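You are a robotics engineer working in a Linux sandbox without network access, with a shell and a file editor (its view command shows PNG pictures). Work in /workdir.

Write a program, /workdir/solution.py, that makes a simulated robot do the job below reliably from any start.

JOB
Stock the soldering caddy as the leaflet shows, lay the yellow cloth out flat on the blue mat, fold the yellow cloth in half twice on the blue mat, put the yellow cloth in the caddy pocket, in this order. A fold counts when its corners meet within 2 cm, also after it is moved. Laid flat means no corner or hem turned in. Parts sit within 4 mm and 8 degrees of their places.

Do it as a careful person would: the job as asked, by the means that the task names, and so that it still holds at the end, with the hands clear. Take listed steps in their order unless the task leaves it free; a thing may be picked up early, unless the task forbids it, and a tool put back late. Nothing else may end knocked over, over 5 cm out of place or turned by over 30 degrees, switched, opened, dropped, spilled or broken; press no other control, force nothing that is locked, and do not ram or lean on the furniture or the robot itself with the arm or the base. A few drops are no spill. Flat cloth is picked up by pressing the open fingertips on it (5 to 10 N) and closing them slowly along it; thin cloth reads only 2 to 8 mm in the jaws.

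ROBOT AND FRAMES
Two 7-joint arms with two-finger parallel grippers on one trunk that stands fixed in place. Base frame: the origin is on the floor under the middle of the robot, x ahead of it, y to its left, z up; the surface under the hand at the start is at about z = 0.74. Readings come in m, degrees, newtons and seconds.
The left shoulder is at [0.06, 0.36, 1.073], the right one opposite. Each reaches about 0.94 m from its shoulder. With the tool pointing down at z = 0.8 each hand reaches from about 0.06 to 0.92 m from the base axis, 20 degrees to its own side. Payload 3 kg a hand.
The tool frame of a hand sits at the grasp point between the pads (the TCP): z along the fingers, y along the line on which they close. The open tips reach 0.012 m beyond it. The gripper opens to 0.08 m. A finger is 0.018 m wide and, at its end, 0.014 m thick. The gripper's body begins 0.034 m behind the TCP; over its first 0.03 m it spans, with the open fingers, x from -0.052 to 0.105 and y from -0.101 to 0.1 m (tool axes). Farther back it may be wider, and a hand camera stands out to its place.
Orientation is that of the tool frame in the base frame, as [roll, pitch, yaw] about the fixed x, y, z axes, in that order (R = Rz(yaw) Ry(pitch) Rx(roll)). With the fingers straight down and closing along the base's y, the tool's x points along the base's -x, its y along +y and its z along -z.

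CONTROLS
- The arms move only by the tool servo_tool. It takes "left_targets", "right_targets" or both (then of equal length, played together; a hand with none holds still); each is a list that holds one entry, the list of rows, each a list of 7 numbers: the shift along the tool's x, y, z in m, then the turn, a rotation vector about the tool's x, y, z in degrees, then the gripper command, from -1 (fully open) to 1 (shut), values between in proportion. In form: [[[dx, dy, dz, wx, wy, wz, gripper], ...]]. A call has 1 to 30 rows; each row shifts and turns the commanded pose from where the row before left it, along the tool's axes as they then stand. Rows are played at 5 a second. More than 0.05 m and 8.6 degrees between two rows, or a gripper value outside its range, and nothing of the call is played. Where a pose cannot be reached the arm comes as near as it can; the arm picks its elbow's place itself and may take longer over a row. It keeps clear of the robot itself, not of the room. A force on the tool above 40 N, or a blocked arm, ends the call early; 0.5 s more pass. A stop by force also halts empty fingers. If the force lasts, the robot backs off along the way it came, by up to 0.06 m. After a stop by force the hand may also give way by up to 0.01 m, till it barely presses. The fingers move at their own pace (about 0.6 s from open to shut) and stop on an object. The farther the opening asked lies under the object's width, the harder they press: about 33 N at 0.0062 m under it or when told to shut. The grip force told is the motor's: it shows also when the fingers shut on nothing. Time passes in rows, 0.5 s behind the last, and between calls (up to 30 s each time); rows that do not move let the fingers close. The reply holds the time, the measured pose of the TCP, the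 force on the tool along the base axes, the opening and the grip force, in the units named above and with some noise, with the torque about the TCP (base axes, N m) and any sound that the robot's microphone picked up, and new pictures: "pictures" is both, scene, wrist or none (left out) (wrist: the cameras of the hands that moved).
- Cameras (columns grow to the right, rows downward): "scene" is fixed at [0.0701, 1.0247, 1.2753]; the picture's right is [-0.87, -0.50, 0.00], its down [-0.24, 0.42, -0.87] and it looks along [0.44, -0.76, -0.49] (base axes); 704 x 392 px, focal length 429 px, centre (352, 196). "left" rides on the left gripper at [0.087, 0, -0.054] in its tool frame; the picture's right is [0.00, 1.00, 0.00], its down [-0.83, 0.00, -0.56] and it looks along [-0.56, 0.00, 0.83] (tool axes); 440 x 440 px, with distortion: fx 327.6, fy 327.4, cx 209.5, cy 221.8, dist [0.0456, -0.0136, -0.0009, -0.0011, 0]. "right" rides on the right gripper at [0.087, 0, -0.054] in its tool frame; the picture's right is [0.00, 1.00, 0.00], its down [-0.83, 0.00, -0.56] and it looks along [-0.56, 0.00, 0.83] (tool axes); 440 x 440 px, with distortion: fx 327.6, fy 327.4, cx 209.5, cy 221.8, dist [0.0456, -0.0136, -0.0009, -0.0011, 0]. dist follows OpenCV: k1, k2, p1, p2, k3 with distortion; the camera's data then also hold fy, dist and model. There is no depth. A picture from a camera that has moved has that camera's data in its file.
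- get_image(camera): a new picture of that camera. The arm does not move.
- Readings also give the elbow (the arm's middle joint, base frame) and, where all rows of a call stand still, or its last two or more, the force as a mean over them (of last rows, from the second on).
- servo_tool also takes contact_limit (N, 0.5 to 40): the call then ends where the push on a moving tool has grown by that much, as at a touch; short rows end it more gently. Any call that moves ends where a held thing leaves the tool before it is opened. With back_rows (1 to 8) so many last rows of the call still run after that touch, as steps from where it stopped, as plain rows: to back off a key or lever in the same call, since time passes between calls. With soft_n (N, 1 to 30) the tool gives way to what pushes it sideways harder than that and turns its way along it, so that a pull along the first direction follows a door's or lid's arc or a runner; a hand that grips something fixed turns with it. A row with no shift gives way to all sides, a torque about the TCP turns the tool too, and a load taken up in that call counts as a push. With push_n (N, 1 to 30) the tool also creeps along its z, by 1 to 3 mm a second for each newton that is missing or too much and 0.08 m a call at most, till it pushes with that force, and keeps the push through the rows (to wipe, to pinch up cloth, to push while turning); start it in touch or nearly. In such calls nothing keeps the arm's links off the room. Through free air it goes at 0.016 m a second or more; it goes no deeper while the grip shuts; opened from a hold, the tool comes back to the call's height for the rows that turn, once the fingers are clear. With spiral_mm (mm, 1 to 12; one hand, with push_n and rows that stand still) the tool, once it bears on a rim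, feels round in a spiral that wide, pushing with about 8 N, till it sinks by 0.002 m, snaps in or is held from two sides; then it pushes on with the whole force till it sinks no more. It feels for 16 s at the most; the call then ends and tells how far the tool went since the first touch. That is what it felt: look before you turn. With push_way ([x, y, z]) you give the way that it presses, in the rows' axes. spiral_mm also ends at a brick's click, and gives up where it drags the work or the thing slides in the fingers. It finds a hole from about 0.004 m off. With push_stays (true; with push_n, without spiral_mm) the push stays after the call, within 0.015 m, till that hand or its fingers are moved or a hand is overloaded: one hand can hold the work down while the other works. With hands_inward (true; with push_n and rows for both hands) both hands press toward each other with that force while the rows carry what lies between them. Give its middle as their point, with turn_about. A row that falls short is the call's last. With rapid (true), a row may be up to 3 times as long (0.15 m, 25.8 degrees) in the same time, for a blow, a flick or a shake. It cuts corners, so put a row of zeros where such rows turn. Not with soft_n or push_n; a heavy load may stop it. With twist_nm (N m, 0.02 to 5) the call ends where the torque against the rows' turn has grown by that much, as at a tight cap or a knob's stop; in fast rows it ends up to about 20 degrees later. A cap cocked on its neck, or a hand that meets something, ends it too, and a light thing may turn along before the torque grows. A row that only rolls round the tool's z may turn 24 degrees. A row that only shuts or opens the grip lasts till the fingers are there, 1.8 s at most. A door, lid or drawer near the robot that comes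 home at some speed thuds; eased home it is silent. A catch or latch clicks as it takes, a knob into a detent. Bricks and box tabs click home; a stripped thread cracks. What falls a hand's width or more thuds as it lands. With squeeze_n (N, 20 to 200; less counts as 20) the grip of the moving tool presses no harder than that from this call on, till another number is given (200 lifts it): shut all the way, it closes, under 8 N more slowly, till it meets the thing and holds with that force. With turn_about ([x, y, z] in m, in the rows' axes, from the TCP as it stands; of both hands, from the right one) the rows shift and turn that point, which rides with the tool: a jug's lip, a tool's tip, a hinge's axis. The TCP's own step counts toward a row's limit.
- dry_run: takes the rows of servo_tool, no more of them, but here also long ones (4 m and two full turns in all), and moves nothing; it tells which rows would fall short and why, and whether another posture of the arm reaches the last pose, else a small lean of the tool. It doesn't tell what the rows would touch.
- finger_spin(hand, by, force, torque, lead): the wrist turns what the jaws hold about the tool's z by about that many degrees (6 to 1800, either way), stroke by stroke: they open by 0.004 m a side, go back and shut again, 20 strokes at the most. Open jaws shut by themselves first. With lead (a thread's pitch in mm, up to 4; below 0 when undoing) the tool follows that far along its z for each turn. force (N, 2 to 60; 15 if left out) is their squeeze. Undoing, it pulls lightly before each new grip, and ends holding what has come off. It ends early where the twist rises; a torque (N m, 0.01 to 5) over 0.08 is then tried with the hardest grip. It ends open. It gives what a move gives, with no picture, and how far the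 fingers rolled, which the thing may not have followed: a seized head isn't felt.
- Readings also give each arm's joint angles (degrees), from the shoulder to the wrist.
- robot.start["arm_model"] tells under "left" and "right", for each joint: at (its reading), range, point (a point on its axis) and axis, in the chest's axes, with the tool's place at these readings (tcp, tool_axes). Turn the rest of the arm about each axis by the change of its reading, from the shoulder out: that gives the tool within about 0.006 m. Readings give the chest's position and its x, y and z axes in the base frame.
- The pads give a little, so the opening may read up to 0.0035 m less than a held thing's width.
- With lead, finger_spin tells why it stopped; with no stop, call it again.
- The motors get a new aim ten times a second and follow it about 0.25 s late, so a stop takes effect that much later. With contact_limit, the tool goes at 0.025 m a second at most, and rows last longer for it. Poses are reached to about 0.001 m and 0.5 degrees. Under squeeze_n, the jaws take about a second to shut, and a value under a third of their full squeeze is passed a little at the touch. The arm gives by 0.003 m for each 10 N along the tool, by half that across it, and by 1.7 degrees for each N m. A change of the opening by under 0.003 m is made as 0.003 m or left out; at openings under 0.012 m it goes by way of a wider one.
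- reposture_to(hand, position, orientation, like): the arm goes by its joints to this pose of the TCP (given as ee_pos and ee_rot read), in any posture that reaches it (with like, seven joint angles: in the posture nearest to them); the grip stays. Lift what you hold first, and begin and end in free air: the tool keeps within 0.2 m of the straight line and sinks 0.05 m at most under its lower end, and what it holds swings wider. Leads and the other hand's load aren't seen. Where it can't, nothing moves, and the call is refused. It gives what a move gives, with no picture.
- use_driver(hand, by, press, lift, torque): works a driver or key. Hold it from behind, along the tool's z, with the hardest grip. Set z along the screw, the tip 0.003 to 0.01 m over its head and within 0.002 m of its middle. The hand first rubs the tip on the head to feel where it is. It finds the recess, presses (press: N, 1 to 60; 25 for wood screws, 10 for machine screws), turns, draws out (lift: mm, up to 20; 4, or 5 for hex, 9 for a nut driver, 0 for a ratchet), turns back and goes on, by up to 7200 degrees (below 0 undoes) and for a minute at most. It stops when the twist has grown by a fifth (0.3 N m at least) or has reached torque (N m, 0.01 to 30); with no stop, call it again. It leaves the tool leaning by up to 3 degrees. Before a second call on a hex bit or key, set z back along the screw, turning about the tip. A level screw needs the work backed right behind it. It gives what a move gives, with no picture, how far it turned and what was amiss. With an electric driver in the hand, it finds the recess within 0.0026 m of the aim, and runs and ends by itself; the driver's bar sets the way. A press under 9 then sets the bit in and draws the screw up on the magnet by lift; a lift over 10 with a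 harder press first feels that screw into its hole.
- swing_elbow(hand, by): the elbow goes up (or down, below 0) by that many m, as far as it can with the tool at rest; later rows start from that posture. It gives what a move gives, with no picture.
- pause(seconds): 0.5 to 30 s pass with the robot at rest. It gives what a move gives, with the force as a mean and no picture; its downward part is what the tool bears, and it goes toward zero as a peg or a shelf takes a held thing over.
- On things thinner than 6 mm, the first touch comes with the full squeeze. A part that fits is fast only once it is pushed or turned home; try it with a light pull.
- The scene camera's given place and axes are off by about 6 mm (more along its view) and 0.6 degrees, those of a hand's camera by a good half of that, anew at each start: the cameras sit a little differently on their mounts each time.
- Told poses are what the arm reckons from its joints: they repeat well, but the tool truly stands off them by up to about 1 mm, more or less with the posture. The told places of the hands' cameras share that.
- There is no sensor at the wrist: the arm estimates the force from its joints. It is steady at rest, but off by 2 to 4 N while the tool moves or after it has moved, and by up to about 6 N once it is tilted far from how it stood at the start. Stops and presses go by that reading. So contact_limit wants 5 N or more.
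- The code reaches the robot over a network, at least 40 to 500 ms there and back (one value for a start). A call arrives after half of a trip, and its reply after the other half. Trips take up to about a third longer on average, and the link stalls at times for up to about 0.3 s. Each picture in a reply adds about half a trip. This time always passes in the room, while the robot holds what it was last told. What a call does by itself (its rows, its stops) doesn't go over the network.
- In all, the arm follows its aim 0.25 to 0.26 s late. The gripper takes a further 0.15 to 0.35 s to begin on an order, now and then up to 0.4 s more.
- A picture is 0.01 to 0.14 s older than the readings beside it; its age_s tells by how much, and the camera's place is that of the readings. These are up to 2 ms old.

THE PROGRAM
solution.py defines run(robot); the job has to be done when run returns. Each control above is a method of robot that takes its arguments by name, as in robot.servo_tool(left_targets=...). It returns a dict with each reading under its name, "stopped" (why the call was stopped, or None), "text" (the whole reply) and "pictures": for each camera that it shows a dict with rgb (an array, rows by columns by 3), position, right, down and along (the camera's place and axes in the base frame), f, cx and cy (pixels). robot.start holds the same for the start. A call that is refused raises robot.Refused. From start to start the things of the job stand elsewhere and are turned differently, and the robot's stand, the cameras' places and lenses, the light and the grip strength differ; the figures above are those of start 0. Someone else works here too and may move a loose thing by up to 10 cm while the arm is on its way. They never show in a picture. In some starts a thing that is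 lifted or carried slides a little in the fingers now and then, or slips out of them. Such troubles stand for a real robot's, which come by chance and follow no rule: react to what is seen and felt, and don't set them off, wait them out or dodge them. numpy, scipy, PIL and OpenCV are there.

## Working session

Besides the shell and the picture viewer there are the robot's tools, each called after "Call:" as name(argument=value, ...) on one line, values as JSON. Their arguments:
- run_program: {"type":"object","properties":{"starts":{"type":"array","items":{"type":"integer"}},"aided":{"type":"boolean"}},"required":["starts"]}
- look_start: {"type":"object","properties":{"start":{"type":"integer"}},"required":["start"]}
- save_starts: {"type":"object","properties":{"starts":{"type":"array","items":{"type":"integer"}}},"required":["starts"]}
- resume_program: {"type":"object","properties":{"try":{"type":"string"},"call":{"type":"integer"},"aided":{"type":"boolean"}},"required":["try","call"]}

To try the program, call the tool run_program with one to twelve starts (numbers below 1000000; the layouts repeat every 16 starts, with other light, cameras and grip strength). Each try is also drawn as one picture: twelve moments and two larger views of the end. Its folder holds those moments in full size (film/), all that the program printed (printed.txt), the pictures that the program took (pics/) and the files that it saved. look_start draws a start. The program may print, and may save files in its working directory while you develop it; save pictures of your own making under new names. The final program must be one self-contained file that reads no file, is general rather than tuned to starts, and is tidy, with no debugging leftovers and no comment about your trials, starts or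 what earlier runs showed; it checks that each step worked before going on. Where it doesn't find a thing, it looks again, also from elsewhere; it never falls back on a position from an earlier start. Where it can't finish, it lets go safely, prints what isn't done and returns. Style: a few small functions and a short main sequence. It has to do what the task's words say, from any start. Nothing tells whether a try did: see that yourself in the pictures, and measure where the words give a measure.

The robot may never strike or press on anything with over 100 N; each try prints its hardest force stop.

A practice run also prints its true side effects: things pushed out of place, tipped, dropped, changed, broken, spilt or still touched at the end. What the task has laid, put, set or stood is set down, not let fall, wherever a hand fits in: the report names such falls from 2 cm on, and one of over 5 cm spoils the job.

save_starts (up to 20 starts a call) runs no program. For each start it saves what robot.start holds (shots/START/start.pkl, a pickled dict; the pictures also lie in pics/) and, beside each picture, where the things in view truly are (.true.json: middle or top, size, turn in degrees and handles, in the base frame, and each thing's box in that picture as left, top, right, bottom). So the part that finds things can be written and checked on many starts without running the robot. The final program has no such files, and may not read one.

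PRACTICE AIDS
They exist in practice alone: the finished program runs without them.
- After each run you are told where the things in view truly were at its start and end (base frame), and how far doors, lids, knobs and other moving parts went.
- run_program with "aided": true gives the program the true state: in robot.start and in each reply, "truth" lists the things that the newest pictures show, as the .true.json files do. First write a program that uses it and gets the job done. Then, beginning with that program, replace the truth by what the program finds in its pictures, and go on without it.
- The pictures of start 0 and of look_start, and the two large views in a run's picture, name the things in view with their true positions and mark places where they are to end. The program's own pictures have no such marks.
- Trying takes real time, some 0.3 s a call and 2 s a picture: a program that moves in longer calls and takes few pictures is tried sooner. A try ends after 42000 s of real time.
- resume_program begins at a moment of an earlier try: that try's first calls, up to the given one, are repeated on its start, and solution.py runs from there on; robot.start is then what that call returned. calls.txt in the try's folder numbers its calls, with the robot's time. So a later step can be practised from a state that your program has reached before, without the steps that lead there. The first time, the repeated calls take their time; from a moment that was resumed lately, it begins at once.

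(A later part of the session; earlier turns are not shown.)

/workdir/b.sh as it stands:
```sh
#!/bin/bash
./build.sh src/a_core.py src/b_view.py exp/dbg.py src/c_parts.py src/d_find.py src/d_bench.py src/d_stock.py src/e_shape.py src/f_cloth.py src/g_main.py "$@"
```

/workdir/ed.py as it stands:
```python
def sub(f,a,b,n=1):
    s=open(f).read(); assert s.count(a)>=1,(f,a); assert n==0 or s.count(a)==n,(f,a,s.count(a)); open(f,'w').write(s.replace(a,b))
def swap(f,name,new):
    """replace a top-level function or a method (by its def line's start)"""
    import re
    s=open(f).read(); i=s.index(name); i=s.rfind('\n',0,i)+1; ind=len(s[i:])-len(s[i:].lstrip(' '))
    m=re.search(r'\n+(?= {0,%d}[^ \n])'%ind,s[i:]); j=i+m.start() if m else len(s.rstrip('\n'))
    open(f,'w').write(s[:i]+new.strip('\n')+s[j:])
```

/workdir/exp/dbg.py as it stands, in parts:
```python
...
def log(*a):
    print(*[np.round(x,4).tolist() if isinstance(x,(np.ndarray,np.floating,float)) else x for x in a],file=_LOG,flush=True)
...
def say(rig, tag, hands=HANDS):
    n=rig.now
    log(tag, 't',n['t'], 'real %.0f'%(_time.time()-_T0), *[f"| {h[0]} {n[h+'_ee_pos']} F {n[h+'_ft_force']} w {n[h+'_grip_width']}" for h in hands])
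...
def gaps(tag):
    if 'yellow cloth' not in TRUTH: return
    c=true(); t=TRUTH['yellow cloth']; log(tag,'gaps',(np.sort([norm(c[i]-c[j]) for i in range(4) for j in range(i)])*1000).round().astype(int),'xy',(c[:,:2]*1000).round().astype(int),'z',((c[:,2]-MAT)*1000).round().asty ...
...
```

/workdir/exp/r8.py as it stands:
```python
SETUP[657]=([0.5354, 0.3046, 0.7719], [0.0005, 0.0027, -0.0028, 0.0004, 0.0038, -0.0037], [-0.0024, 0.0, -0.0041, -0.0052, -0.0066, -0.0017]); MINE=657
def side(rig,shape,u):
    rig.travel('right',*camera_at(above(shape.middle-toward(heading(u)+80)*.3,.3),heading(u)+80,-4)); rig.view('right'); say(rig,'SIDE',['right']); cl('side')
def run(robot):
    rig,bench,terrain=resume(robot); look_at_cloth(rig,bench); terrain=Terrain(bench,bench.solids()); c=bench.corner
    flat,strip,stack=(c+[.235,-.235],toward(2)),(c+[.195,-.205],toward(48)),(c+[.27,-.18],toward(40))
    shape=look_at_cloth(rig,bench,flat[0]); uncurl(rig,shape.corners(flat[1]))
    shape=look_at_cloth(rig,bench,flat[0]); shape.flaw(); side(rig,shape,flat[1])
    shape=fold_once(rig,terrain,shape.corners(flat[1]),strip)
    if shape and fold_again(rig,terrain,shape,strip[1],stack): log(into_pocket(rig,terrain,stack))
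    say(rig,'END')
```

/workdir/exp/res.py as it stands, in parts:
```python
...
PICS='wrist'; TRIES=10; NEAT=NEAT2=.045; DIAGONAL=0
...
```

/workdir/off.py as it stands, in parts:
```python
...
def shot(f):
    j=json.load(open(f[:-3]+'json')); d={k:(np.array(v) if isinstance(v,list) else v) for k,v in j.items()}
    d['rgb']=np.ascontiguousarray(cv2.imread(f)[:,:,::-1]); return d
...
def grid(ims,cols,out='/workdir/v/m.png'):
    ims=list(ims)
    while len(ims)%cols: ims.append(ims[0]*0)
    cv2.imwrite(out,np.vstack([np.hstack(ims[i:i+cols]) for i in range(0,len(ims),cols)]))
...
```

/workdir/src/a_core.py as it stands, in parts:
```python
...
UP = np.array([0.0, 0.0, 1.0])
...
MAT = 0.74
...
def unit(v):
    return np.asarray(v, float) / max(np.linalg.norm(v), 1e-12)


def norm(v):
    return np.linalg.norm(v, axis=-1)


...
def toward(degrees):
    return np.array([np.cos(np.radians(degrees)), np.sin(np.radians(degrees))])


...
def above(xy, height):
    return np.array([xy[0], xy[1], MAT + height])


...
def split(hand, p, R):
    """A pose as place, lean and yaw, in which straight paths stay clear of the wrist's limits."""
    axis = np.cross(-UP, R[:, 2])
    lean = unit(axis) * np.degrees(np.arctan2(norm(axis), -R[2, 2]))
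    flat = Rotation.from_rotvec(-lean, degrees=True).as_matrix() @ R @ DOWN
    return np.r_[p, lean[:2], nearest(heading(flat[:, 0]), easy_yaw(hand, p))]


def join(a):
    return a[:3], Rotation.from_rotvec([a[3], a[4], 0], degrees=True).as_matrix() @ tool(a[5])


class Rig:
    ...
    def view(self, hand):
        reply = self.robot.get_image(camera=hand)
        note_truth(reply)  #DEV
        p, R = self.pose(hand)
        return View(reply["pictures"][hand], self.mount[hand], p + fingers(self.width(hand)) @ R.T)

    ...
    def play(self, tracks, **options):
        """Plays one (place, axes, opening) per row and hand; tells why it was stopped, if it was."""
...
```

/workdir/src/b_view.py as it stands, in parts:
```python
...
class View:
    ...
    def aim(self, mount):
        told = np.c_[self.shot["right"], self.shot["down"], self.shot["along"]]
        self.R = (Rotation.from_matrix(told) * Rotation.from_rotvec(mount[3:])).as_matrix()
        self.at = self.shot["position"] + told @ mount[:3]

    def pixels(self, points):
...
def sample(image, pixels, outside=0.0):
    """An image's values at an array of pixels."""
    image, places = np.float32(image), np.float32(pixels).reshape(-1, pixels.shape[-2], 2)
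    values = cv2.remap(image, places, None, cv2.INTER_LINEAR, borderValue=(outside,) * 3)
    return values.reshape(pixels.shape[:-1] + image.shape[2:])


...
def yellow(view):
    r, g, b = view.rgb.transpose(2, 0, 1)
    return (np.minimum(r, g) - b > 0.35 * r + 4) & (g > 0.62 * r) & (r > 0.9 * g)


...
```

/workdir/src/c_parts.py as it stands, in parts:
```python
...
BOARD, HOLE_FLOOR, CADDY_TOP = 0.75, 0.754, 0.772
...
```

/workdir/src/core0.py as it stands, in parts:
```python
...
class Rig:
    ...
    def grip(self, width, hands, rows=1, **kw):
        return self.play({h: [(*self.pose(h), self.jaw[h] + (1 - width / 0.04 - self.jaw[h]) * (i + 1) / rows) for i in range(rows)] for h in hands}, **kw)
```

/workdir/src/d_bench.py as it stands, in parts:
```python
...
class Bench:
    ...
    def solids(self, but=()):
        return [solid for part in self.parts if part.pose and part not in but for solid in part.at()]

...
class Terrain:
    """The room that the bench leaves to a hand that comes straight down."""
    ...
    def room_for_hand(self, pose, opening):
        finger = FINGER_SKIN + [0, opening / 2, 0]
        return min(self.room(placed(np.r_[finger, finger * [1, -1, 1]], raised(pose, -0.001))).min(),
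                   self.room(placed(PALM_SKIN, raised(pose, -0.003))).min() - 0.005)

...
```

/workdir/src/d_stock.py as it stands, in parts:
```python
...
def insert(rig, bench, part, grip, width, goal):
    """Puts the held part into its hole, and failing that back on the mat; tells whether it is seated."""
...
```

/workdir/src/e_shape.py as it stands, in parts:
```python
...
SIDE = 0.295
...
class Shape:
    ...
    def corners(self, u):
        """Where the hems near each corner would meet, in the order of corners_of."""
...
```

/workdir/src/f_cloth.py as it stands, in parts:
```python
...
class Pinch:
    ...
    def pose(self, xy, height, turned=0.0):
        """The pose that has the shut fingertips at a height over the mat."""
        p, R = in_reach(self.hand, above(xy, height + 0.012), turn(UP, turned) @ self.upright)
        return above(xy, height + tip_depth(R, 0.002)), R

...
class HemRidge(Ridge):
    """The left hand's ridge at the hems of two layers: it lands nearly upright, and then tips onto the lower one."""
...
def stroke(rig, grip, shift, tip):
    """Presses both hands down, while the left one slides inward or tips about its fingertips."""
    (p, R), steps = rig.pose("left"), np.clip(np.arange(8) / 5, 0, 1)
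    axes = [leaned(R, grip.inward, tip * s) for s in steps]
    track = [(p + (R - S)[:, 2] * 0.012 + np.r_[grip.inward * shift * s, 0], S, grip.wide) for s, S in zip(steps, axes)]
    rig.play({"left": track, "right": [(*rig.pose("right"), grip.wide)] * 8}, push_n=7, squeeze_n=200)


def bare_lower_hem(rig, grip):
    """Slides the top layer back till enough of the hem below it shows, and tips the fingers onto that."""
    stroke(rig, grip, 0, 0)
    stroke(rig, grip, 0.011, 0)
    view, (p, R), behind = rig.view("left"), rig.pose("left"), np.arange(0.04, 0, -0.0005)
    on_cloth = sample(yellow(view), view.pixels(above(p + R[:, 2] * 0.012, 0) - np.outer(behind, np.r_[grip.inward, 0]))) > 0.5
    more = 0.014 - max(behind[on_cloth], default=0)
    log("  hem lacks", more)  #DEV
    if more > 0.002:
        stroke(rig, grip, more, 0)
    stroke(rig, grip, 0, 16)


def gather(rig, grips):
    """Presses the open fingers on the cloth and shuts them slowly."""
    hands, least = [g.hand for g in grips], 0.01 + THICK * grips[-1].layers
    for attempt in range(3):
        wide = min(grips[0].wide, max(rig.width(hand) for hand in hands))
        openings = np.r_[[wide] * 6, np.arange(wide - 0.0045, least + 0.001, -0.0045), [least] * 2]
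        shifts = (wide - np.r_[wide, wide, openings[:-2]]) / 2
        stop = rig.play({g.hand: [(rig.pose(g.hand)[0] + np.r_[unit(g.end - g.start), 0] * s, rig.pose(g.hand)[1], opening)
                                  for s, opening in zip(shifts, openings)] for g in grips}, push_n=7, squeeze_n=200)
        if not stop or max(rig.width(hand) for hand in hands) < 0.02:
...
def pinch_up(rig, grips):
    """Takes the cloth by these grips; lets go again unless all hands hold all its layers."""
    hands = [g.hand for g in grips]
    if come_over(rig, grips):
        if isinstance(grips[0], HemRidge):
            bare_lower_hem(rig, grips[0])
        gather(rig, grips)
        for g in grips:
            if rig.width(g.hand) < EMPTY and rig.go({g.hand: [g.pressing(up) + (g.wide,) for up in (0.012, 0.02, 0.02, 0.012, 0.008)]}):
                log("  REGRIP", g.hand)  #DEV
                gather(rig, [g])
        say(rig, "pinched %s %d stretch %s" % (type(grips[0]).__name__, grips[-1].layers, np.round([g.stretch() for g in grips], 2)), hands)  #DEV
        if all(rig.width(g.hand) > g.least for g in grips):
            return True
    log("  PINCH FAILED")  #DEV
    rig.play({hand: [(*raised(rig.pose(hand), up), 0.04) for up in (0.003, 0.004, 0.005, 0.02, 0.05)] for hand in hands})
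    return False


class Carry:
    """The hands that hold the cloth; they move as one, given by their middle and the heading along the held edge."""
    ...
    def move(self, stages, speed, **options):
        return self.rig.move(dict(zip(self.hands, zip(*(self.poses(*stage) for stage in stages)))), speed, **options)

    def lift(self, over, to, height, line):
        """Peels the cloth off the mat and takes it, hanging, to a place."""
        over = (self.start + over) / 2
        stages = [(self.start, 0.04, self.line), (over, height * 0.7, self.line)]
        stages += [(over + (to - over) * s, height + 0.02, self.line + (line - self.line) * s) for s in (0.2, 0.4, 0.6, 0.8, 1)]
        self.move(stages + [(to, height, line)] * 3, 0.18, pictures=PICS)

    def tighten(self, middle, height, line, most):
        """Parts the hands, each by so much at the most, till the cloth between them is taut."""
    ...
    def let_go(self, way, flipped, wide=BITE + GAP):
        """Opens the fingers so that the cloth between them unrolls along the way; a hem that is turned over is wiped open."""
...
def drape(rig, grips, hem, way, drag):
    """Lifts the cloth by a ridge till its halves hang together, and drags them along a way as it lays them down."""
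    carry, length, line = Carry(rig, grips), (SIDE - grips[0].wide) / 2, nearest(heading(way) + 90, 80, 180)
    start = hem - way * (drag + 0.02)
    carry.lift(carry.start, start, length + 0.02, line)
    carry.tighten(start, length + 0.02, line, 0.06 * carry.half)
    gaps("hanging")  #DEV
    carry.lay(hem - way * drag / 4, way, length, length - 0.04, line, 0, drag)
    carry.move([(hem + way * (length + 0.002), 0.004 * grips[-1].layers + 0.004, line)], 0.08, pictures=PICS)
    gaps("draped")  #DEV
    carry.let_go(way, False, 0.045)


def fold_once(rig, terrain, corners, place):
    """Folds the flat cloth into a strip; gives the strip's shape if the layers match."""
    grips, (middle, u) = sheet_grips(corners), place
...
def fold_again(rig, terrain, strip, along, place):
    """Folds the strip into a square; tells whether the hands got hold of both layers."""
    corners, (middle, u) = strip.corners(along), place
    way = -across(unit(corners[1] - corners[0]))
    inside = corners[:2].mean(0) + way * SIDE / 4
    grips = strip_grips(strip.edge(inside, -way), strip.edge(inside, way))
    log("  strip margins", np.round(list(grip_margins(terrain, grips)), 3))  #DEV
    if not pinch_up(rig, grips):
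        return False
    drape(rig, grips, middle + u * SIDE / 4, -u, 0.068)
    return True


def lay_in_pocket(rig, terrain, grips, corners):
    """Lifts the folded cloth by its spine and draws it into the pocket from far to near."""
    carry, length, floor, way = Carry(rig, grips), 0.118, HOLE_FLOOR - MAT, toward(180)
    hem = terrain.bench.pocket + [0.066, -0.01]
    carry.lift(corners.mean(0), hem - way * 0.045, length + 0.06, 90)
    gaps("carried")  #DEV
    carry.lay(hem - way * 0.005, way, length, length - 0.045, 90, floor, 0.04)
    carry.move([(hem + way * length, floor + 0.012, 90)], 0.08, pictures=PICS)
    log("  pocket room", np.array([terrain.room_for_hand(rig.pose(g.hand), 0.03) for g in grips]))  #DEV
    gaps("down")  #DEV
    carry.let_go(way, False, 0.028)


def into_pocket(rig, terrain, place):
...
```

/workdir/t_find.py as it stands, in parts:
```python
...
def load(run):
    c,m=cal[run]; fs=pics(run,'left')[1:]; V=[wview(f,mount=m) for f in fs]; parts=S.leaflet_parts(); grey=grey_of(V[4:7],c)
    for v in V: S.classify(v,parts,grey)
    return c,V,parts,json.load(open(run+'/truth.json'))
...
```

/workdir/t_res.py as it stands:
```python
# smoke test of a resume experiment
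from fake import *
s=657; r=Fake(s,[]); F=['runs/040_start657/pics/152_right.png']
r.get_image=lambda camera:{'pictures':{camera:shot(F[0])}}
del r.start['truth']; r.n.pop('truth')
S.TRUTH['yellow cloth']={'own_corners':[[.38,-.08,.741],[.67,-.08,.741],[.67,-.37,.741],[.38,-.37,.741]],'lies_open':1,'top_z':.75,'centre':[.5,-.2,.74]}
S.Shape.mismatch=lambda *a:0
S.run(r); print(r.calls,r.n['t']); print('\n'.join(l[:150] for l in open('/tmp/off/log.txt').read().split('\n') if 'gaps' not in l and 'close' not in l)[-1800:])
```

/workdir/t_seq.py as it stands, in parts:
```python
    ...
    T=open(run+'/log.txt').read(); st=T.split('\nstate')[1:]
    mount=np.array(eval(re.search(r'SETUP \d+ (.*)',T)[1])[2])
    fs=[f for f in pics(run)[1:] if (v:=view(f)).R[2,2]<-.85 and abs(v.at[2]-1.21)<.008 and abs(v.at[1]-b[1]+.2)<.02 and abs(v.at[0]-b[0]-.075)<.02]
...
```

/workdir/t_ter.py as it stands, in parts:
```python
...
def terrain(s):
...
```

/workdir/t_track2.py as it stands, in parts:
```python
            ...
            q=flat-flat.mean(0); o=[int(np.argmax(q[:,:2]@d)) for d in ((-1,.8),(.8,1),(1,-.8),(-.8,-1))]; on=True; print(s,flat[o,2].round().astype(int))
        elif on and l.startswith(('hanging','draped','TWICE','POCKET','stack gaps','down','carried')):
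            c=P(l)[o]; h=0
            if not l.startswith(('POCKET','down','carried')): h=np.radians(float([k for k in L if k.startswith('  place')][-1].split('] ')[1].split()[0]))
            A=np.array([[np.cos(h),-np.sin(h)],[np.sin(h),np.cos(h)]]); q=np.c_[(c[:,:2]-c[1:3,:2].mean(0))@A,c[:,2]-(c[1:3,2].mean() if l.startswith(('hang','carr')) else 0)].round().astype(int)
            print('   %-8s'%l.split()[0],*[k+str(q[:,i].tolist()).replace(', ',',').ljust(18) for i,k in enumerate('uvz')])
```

View /workdir/v/m.png

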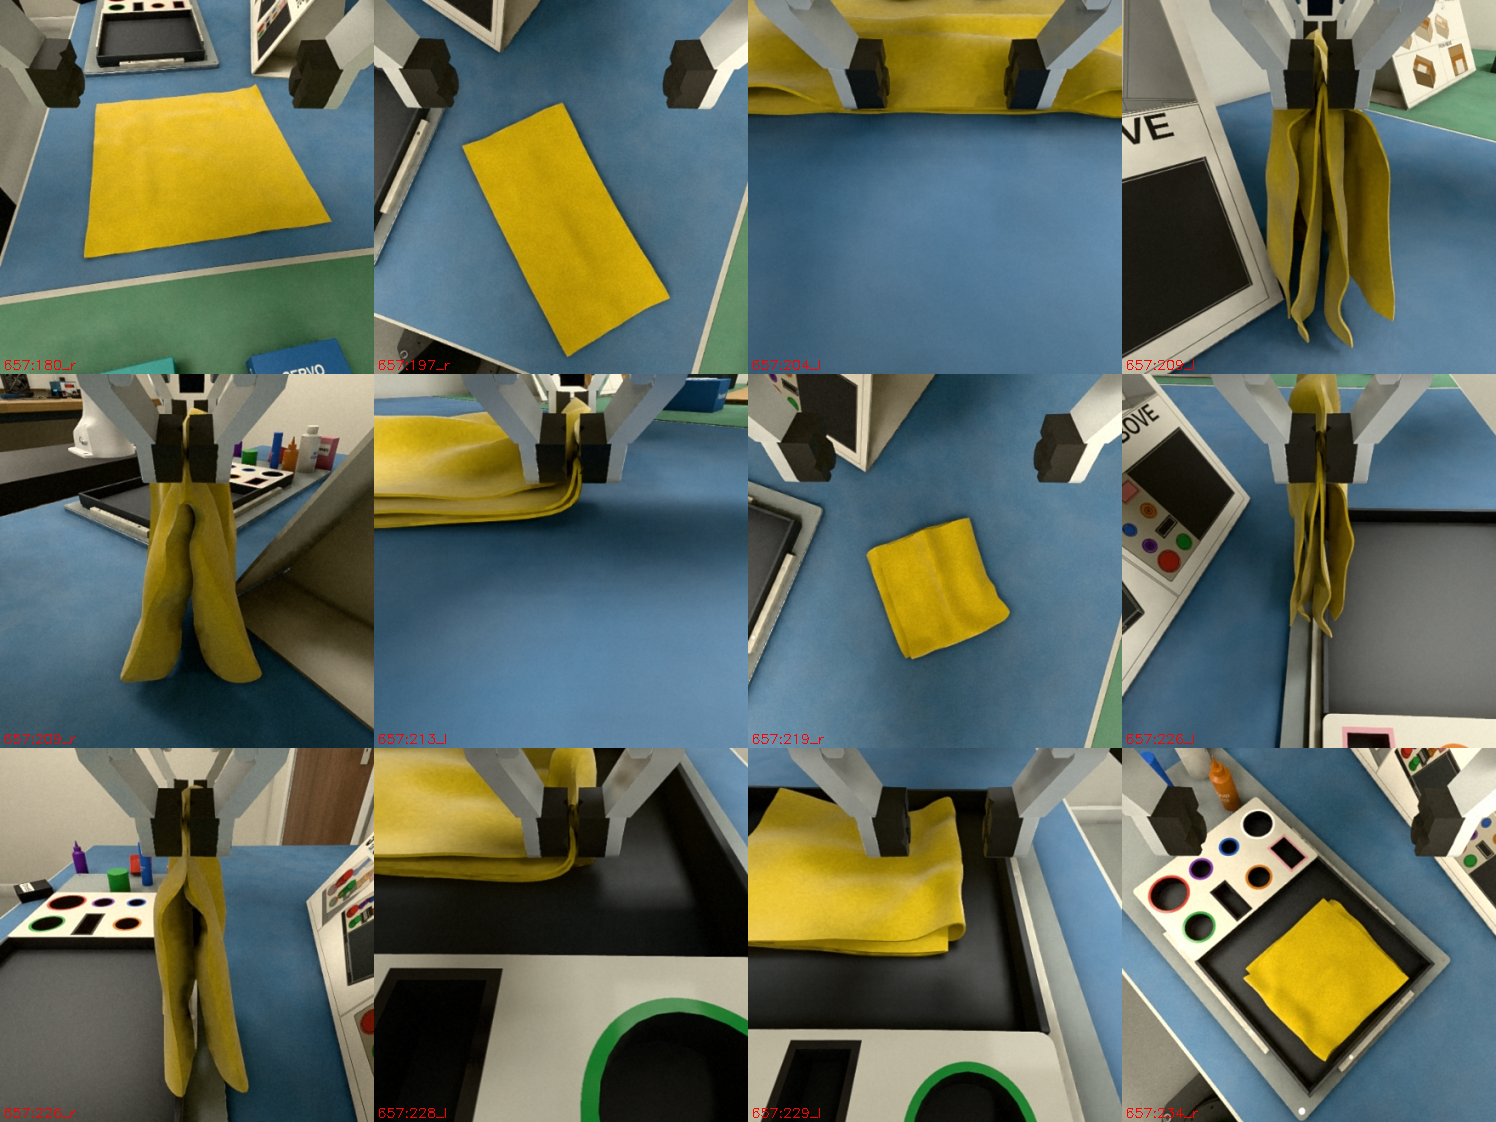

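```bash
cd /workdir
cat > /tmp/ed2.py <<'E'
from ed import *
f='src/f_cloth.py'
swap(f,'def bare_lower_hem(','''
def bare_lower_hem(rig, grip):
    """Slides the top layer back till enough of the hem below it shows, and tips the fingers onto that; tells how far."""
    stroke(rig, grip, 0, 0)
    stroke(rig, grip, 0.011, 0)
    view, (p, R), behind = rig.view("left"), rig.pose("left"), np.arange(0.04, 0, -0.0005)
    on_cloth = sample(yellow(view), view.pixels(above(p + R[:, 2] * 0.012, 0) - np.outer(behind, np.r_[grip.inward, 0]))) > 0.5
    more = 0.014 - max(behind[on_cloth], default=0)
    log("  hem lacks", more)  #DEV
    if more > 0.002:
        stroke(rig, grip, more, 0)
    stroke(rig, grip, 0, 16)
    return 0.011 + more * (more > 0.002)


def even_out(rig, grip, slid):
    """Takes the ridge anew where the pads meet only its outer layer, and pulls that back over the inner one."""
    (p, R), inward = rig.pose("left"), np.r_[grip.inward, 0]
    rig.play({"left": [(p + inward * 0.014 * s + UP * 0.0015, R, opening) for s, opening in
                       ((0, 0.013), (0, 0.013), (0, 0.013), (0.5, 0.013), (1, 0.013), (1, 0.013), (1, 0), (1, 0), (1, 0), (1, 0), (1, 0))]}, squeeze_n=20, pictures=PICS)
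    say(rig, "regripped"); gaps("regrip")  #DEV
''')
sub(f,'''        if isinstance(grips[0], HemRidge):
            bare_lower_hem(rig, grips[0])
''','''        if isinstance(grips[0], HemRidge):
            grips[0].slid = bare_lower_hem(rig, grips[0])
''')
sub(f,'''    carry.tighten(start, length + 0.02, line, 0.06 * carry.half)
    gaps("hanging")  #DEV
''','''    carry.tighten(start, length + 0.02, line, 0.06 * carry.half)
    rig.view("left"); gaps("hanging")  #DEV
    if grips[0].layers > 1:  #DEV
        half = carry.half  #DEV
        for k in range(12):  #DEV
            carry.half += 0.0015  #DEV
            carry.move([(start, length + 0.02, line)] * 3, 0.02, pictures="wrist"); say(rig, "pull"); gaps("pull")  #DEV
            if norm(np.subtract(rig.now["left_ft_force"], rig.now["right_ft_force"])[:2]) / 2 > 24 or carry.half > half + grips[0].slid / 2 + 0.006: break  #DEV
        carry.half -= 0.004; carry.move([(start, length + 0.02, line)] * 3, 0.02, pictures="wrist"); say(rig, "eased"); gaps("hanging")  #DEV
''')
sub(f,'''    drape(rig, grips, middle + u * SIDE / 4, -u, 0.068)''','''    even_out(rig, grips[0], grips[0].slid)
    drape(rig, grips, middle + u * SIDE / 4, -u, 0.068)''')
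swap(f,'def lay_in_pocket(','''
def lay_in_pocket(rig, terrain, grips, corners):
    """Lifts the folded cloth by its spine and draws it into the pocket over the far rim, which combs its layers back."""
    carry, line = Carry(rig, grips), terrain.bench.pocket - [0, 0.01]
    carry.lift(corners.mean(0), line + [0.138, 0], 0.19, 90)
    gaps("carried")  #DEV
    stages = [(line + [x, 0], height, 90) for x, height in ((0.138, 0.157), (0.09, 0.145), (0.03, 0.1), (-0.02, 0.06))]
    carry.move(stages[:3], 0.1, pictures=PICS); gaps("comb")  #DEV
    carry.move(stages[3:] + [(line - [0.054, 0], HOLE_FLOOR - MAT + 0.012, 90)], 0.1, pictures=PICS)
    log("  pocket room", np.array([terrain.room_for_hand(rig.pose(g.hand), 0.03) for g in grips]))  #DEV
    gaps("down")  #DEV
    carry.let_go(toward(180), False, 0.028)
''')
sub('exp/r8.py','terrain=Terrain(bench,bench.solids()); c=bench.corner','terrain=Terrain(bench,bench.solids()); c=bench.corner; rig.keep_off=terrain.keep_off; log("  place [0.27, -0.18] 40.0 x")')
sub('exp/r8.py',' side(rig,shape,flat[1])\n','\n')
E
python3 /tmp/ed2.py && sed -i "s/'draped','TWICE'/'draped','pull gaps','comb','regrip gaps','TWICE'/; s/l.startswith(('POCKET','down','carried'))/l.startswith(('POCKET','down','carried','comb'))/; s/l.startswith(('hang','carr'))/l.startswith(('hang','carr','pull'))/" t_track2.py && ./b.sh exp/res.py exp/r8.py && python3 t_res.py 2>&1 | tail -8 | cut -c1-150
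```

```text
1932 solution.py
pinched Pinch 4 stretch [ 0.1  -0.06] t 139.0 real 2 | l [0.4613, -0.0814, 0.774] F [0.0, -0.1, 0.1] w 0.004 | r [0.3972, -0.3565, 0.7983] F [0.0, 0.0
  KEPT OFF [0.4927, 0.2718, 0.7901] [-0.015, 0.0, 0.0045]
  KEPT OFF [0.4814, 0.2718, 0.7787] [-0.025, 0.0, 0.0075]
  pocket room [-0.0020000000949949026, 0.027000000700354576]
  inside 0.5014
False
END t 157.9 real 2 | l [0.5304, 0.4396, 1.02] F [0.0, -0.1, 0.1] w 0.08 | r [0.5432, 0.1488, 1.0295] F [0.0, 0.0, 0.1] w 0.08
```

Call:
resume_program(try="040_start657", call=122, aided=true)

```text
start 657: the program ran to its end; ended at 393 s after 37 calls; force stops 0; side effects: none; picture: runs/042_start657/film.png
truly, at the start (base frame, m): cleaner bottle middle [0.62, 0.485, 0.796], turned 93.0 degrees; flux bottle middle [0.615, 0.404, 0.79], turned -68.0 degrees; solder paste jar middle [0.519, 0.408, 0.772], turned -146.0 degrees; solder tube middle [0.556, 0.461, 0.789], turned -54.0 degrees; tip tinner pot middle [0.533, 0.529, 0.765], turned -121.0 degrees; solder mask bottle middle [0.408, 0.534, 0.776], turned 127.0 degrees; swab box middle [0.638, 0.538, 0.778], turned 165.0 degrees; braid box middle [0.36, 0.431, 0.749], turned -52.0 degrees; yellow cloth middle [0.592, -0.141, 0.757], its own corners [[0.702, -0.122, 0.744], [0.647, -0.193, 0.741], [0.547, -0.156, 0.741], [0.551, -0.037, 0.741]], 28% lying open; blue mat top [0.745, 0.195, 0.74], turned 90.0 degrees; caddy pocket top [0.535, 0.141, 0.754], turned -90.0 degrees; soldering caddy middle [0.535, 0.204, 0.761], turned -90.0 degrees; caddy board middle [0.535, 0.27, 0.75], turned -90.0 degrees; caddy leaflet middle [0.872, 0.161, 0.873], turned -104.0 degrees
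truly, at the end (base frame, m): cleaner bottle middle [0.62, 0.485, 0.796], turned 93.0 degrees; flux bottle middle [0.615, 0.404, 0.79], turned -68.0 degrees; solder paste jar middle [0.519, 0.408, 0.772], turned -146.0 degrees; solder tube middle [0.556, 0.461, 0.789], turned -54.0 degrees; tip tinner pot middle [0.533, 0.529, 0.765], turned -121.0 degrees; solder mask bottle middle [0.408, 0.534, 0.776], turned 127.0 degrees; swab box middle [0.638, 0.538, 0.778], turned 165.0 degrees; braid box middle [0.36, 0.431, 0.749], turned -52.0 degrees; yellow cloth middle [0.58, -0.11, 0.753], its own corners [[0.597, -0.016, 0.741], [0.472, -0.207, 0.744], [0.668, -0.177, 0.741], [0.59, -0.033, 0.745]], 33% lying open; blue mat top [0.745, 0.195, 0.74], turned 90.0 degrees; caddy pocket top [0.535, 0.141, 0.754], turned -90.0 degrees; soldering caddy middle [0.535, 0.204, 0.761], turned -90.0 degrees; caddy board middle [0.535, 0.27, 0.75], turned -90.0 degrees; servo box middle [0.635, -0.51, 0.757], turned -87.0 degrees; logger box middle [0.475, -0.51, 0.76], turned -87.0 degrees
```

```bash
cd /workdir; grep -v '^close\|unwind\|gaps' runs/042_start657/log.txt | cut -c1-190 | tail -32; python3 t_track2.py 042 657
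```

```text
resumed 657 657 /workdir/runs/042_start657 299.8
state [[0.439, -0.071, 0.751], [0.449, -0.366, 0.751], [0.743, -0.357, 0.741], [0.723, -0.066, 0.754]] open 0.99 top 0.754 
  place [0.27, -0.18] 40.0 x
lip grip t 330.7 real 160 | l [0.4488, -0.0847, 0.7555] F [-2.3, 1.3, 1.5] w 0.0018 | r [0.4591, -0.3549, 0.7558] F [-0.6, 1.2, -0.6] w 0.0018
  flat? 1.001 [0.2953, 0.2947] [0.001, 0.002, 0.001, 0.002] 0.0021
AIM off [3.3, -0.5] len [290.0, 298.0] z [1.0, 14.0, 3.0, 1.0] w 0.044 open 1.0
  SHORT 357.5 {'left': [0.002, 0.003, -0.0, -0.304, 0.087, 0.115]}
pinched Ridge 1 stretch [0.21 0.06] t 367.1 real 394 | l [0.5788, -0.0858, 0.754] F [0.7, 1.3, 6.0] w 0.0027 | r [0.59, -0.3428, 0.7549] F [0.5, 0.5, 3.2] w 0.0015
tightened 0.257 to 0.278 t 373.4 real 465 | l [0.5394, 0.0076, 0.8981] F [-0.8, 0.2, 0.9] w 0.0027 | r [0.3538, -0.1995, 0.898] F [0.8, 0.6, -0.3] w 0.0
  folded? [-77.8, 6.8, -93.4, -4.6] missing [37.0, 7.0, 8.0, 28.0] 0.683
END t 393.0 real 591 | l [0.5301, 0.4391, 1.0196] F [-0.6, 1.5, -0.9] w 0.0798 | r [0.5936, -0.1688, 1.0207] F [1.8, 1.2, -0.3] w 0.0801
657 [ 1 14  1  3]
```

```bash
cd /workdir; grep -A8 '^AIM' runs/042_start657/log.txt | grep -v '^close' | cut -c1-230; ls runs/042_start657/pics | grep png | tail -12 | tr '\n' ' '; grep -h 'pinched Ridge 1' runs/03[89]*/log.txt runs/04*/log.txt | sed 's/pinched Ridge 1 stretch//; s/ t .*| l.*F / /; s/| r \[.*\] F/|/' | head -0; grep -h -A3 'pinched Ridge 1' runs/03[89]*/log.txt runs/04*/log.txt | grep 'pinched Ridge 1' | python3 -c "
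import sys,re
print([(re.search(r'stretch \[(.*?)\]',l)[1].split()[-1],*[round(float(x)*1000,1) for x in re.findall(r' w ([0-9.]+)',l)]) for l in sys.stdin])"
```

```text
AIM off [3.3, -0.5] len [290.0, 298.0] z [1.0, 14.0, 3.0, 1.0] w 0.044 open 1.0
  SHORT 357.5 {'left': [0.002, 0.003, -0.0, -0.304, 0.087, 0.115]}
pinched Ridge 1 stretch [0.21 0.06] t 367.1 real 394 | l [0.5788, -0.0858, 0.754] F [0.7, 1.3, 6.0] w 0.0027 | r [0.59, -0.3428, 0.7549] F [0.5, 0.5, 3.2] w 0.0015
tightened 0.257 to 0.278 t 373.4 real 465 | l [0.5394, 0.0076, 0.8981] F [-0.8, 0.2, 0.9] w 0.0027 | r [0.3538, -0.1995, 0.898] F [0.8, 0.6, -0.3] w 0.0
hanging gaps [25, 198, 222, 232, 242, 257] xy [[553, 35], [472, -208], [668, -177], [550, 10]] z [21, 3, 1, 17] top 158 open 0.4
draped gaps [18, 163, 176, 198, 211, 228] xy [[597, -16], [472, -207], [668, -177], [591, -33]] z [3, 4, 1, 6] top 75 open 0.32
  unwind right [-3.6, 26.1, 28.2, 90.6, -9.5, 94.1, 7.1] [21.5, 23.7, -2.0, 90.8, 0.3, 93.5, -0.7]
ONCE gaps [19, 164, 176, 198, 210, 228] xy [[597, -16], [472, -207], [668, -177], [590, -33]] z [1, 4, 1, 5] top 72 open 0.33
172_right.png 174_left.png 174_right.png 178_right.png 186_left.png 186_right.png 188_left.png 191_left.png 191_right.png 192_left.png 192_right.png 197_right.png [('0.06', 2.2, 2.2), ('0.03', 2.3, 0.0), ('0.09', 2.8, 2.8), ('0.06', 2.5, 2.2), ('0.03', 3.1, 2.5), ('0.06', 2.2, 2.9), ('0.04', 3.2, 2.4), ('0.07', 2.7, 2.7), ('0.11', 2.8, 2.8), ('0.07', 2.9, 2.7), ('0.07', 2.9, 2.9), ('0.1', 2.3, 3.1), ('0.09', 3.1, 2.3), ('0.06', 3.1, 2.9), ('0.03', 3.0, 2.3), ('0.05', 3.0, 3.0), ('0.07', 2.9, 2.3), ('0.08', 2.5, 2.5), ('0.09', 3.0, 3.0), ('0.1', 2.4, 3.0), ('0.04', 2.9, 2.5), ('0.05', 3.0, 2.6), ('0.05', 3.0, 2.6), ('0.06', 2.2, 2.2), ('0.06', 2.9, 2.6), ('0.08', 2.7, 2.7), ('0.06',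 3.0, 2.7), ('0.03', 2.5, 2.8), ('0.06', 2.7, 2.7), ('0.07', 3.1, 2.7), ('0.04', 2.9, 2.9), ('0.05', 2.7, 2.6), ('0.03', 2.7, 3.1), ('0.04', 2.6, 2.9), ('0.06', 2.4, 3.0), ('0.06', 2.7, 1.5)]
```

```bash
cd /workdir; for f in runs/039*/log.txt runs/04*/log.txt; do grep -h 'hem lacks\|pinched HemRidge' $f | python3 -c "
import sys,re
o=''
for l in sys.stdin:
    o+=' %d'%(1000*float(l.split()[2])) if 'lacks' in l else ':w'+'/'.join('%.1f'%(float(x)*1000) for x in re.findall(r' w ([0-9.]+)',l))
print(o,end='')"; done; echo; python3 - <<'E'
import cv2,numpy as np,glob,sys
sys.path.insert(0,'.')
im=cv2.imread('runs/041_start657/pics/204_left.png')[::-1,::-1]
cv2.imwrite('v/m.png',cv2.resize(im[40:180],None,fx=3.2,fy=3.2,interpolation=cv2.INTER_CUBIC))
E
```

```text
 -2:w5.8/5.0 4:w5.3/2.3 -2:w5.9/6.5 2:w3.1/4.1 -2:w4.5/2.2 6:w3.0/4.6 2:w5.0/2.3 -1:w2.9/2.3 10:w4.3/1.9 0:w4.8/2.4 -2:w3.6/2.1 9:w4.3/2.2 -2:w4.4/5.2 0:w4.8/2.6 -3:w6.4/2.2 4:w2.2/2.6 0:w5.5/2.3 0:w3.9/6.0 6:w3.4/2.2 -2:w7.5/2.0 2:w4.0/2.0 1:w4.6/2.2 11:w4.2/2.1 2:w2.0/5.4 6:w2.3/2.1 10:w5.1/2.4
```

View /workdir/v/m.png

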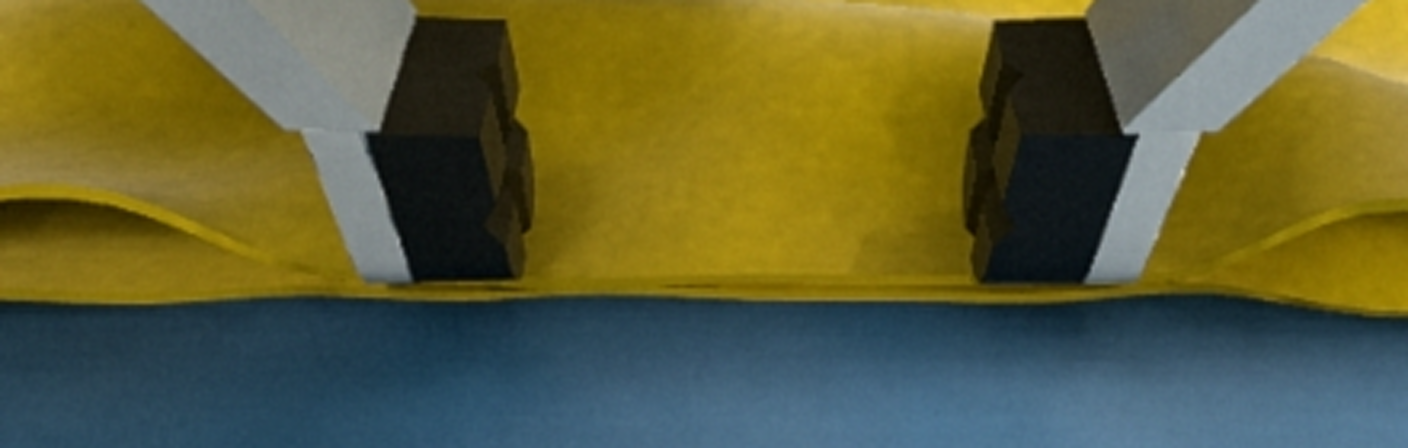

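```bash
cd /workdir && cat > t_hem.py <<'E'
# pictures taken in bare_lower_hem. t_hem.py RUNS
from off import *
import re
globals().update({k:v for k,v in vars(S).items() if k[0]!='_' and k not in('view','log')})
ims=[]
for r in sys.argv[1:]:
  for run in sorted(glob.glob('runs/'+r+'_*')):
    T=open(run+'/log.txt').read(); L=re.findall(r'hem lacks (\S+)\n(?:.*\n)*?pinched HemRidge.*? w ([0-9.]+)',T)
    m=re.search(r'SETUP \d+ (.*)',T); mount=np.array(eval(m[1])[1]) if m else np.array([0.0005, 0.0027, -0.0028, 0.0004, 0.0038, -0.0037]); k=0
    for f in sorted(glob.glob(run+'/pics/*_left.png')):
        j=json.load(open(f[:-3]+'json'))
        if 'position' not in j: continue
        rt,dn,al=(np.array(j[k]) for k in('right','down','along')); x=-.83*dn-.56*al; z=-.56*dn+.83*al; p=np.array(j['position'])-.087*x+.054*z
        if p[2]<.761 and abs(np.degrees(np.arccos(-z[2]/norm(z)))-6)<1.5 and not os.path.exists(f.replace('left','right')) and k<len(L):
            v=view(f); v.aim(mount); im=v.shot['rgb'][:,:,::-1].copy(); tip=p+.012*z; o=unit(x*[1,1,0])
            big=cv2.resize(im,None,fx=3,fy=3,interpolation=cv2.INTER_CUBIC)
            for d in (0,.009,.018):
                q=v.pixels(above(tip,0)+o*d)*3+1; cv2.line(big,(int(q[0])-8,int(q[1])),(int(q[0])+8,int(q[1])),(0,0,255),1)
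            big=big[::-1,::-1][240:420,330:1070].copy(); cv2.putText(big,'%s lacks %d w%.1f'%(run[5:8]+run[-3:],1000*float(L[k][0]),1000*float(L[k][1])),(3,170),0,.55,(255,255,255),1); ims.append(big); k+=1
grid(ims[:14],2)
E
python3 t_hem.py 041 040 039 2>&1 | tail -3
```

```text
(no output)
```

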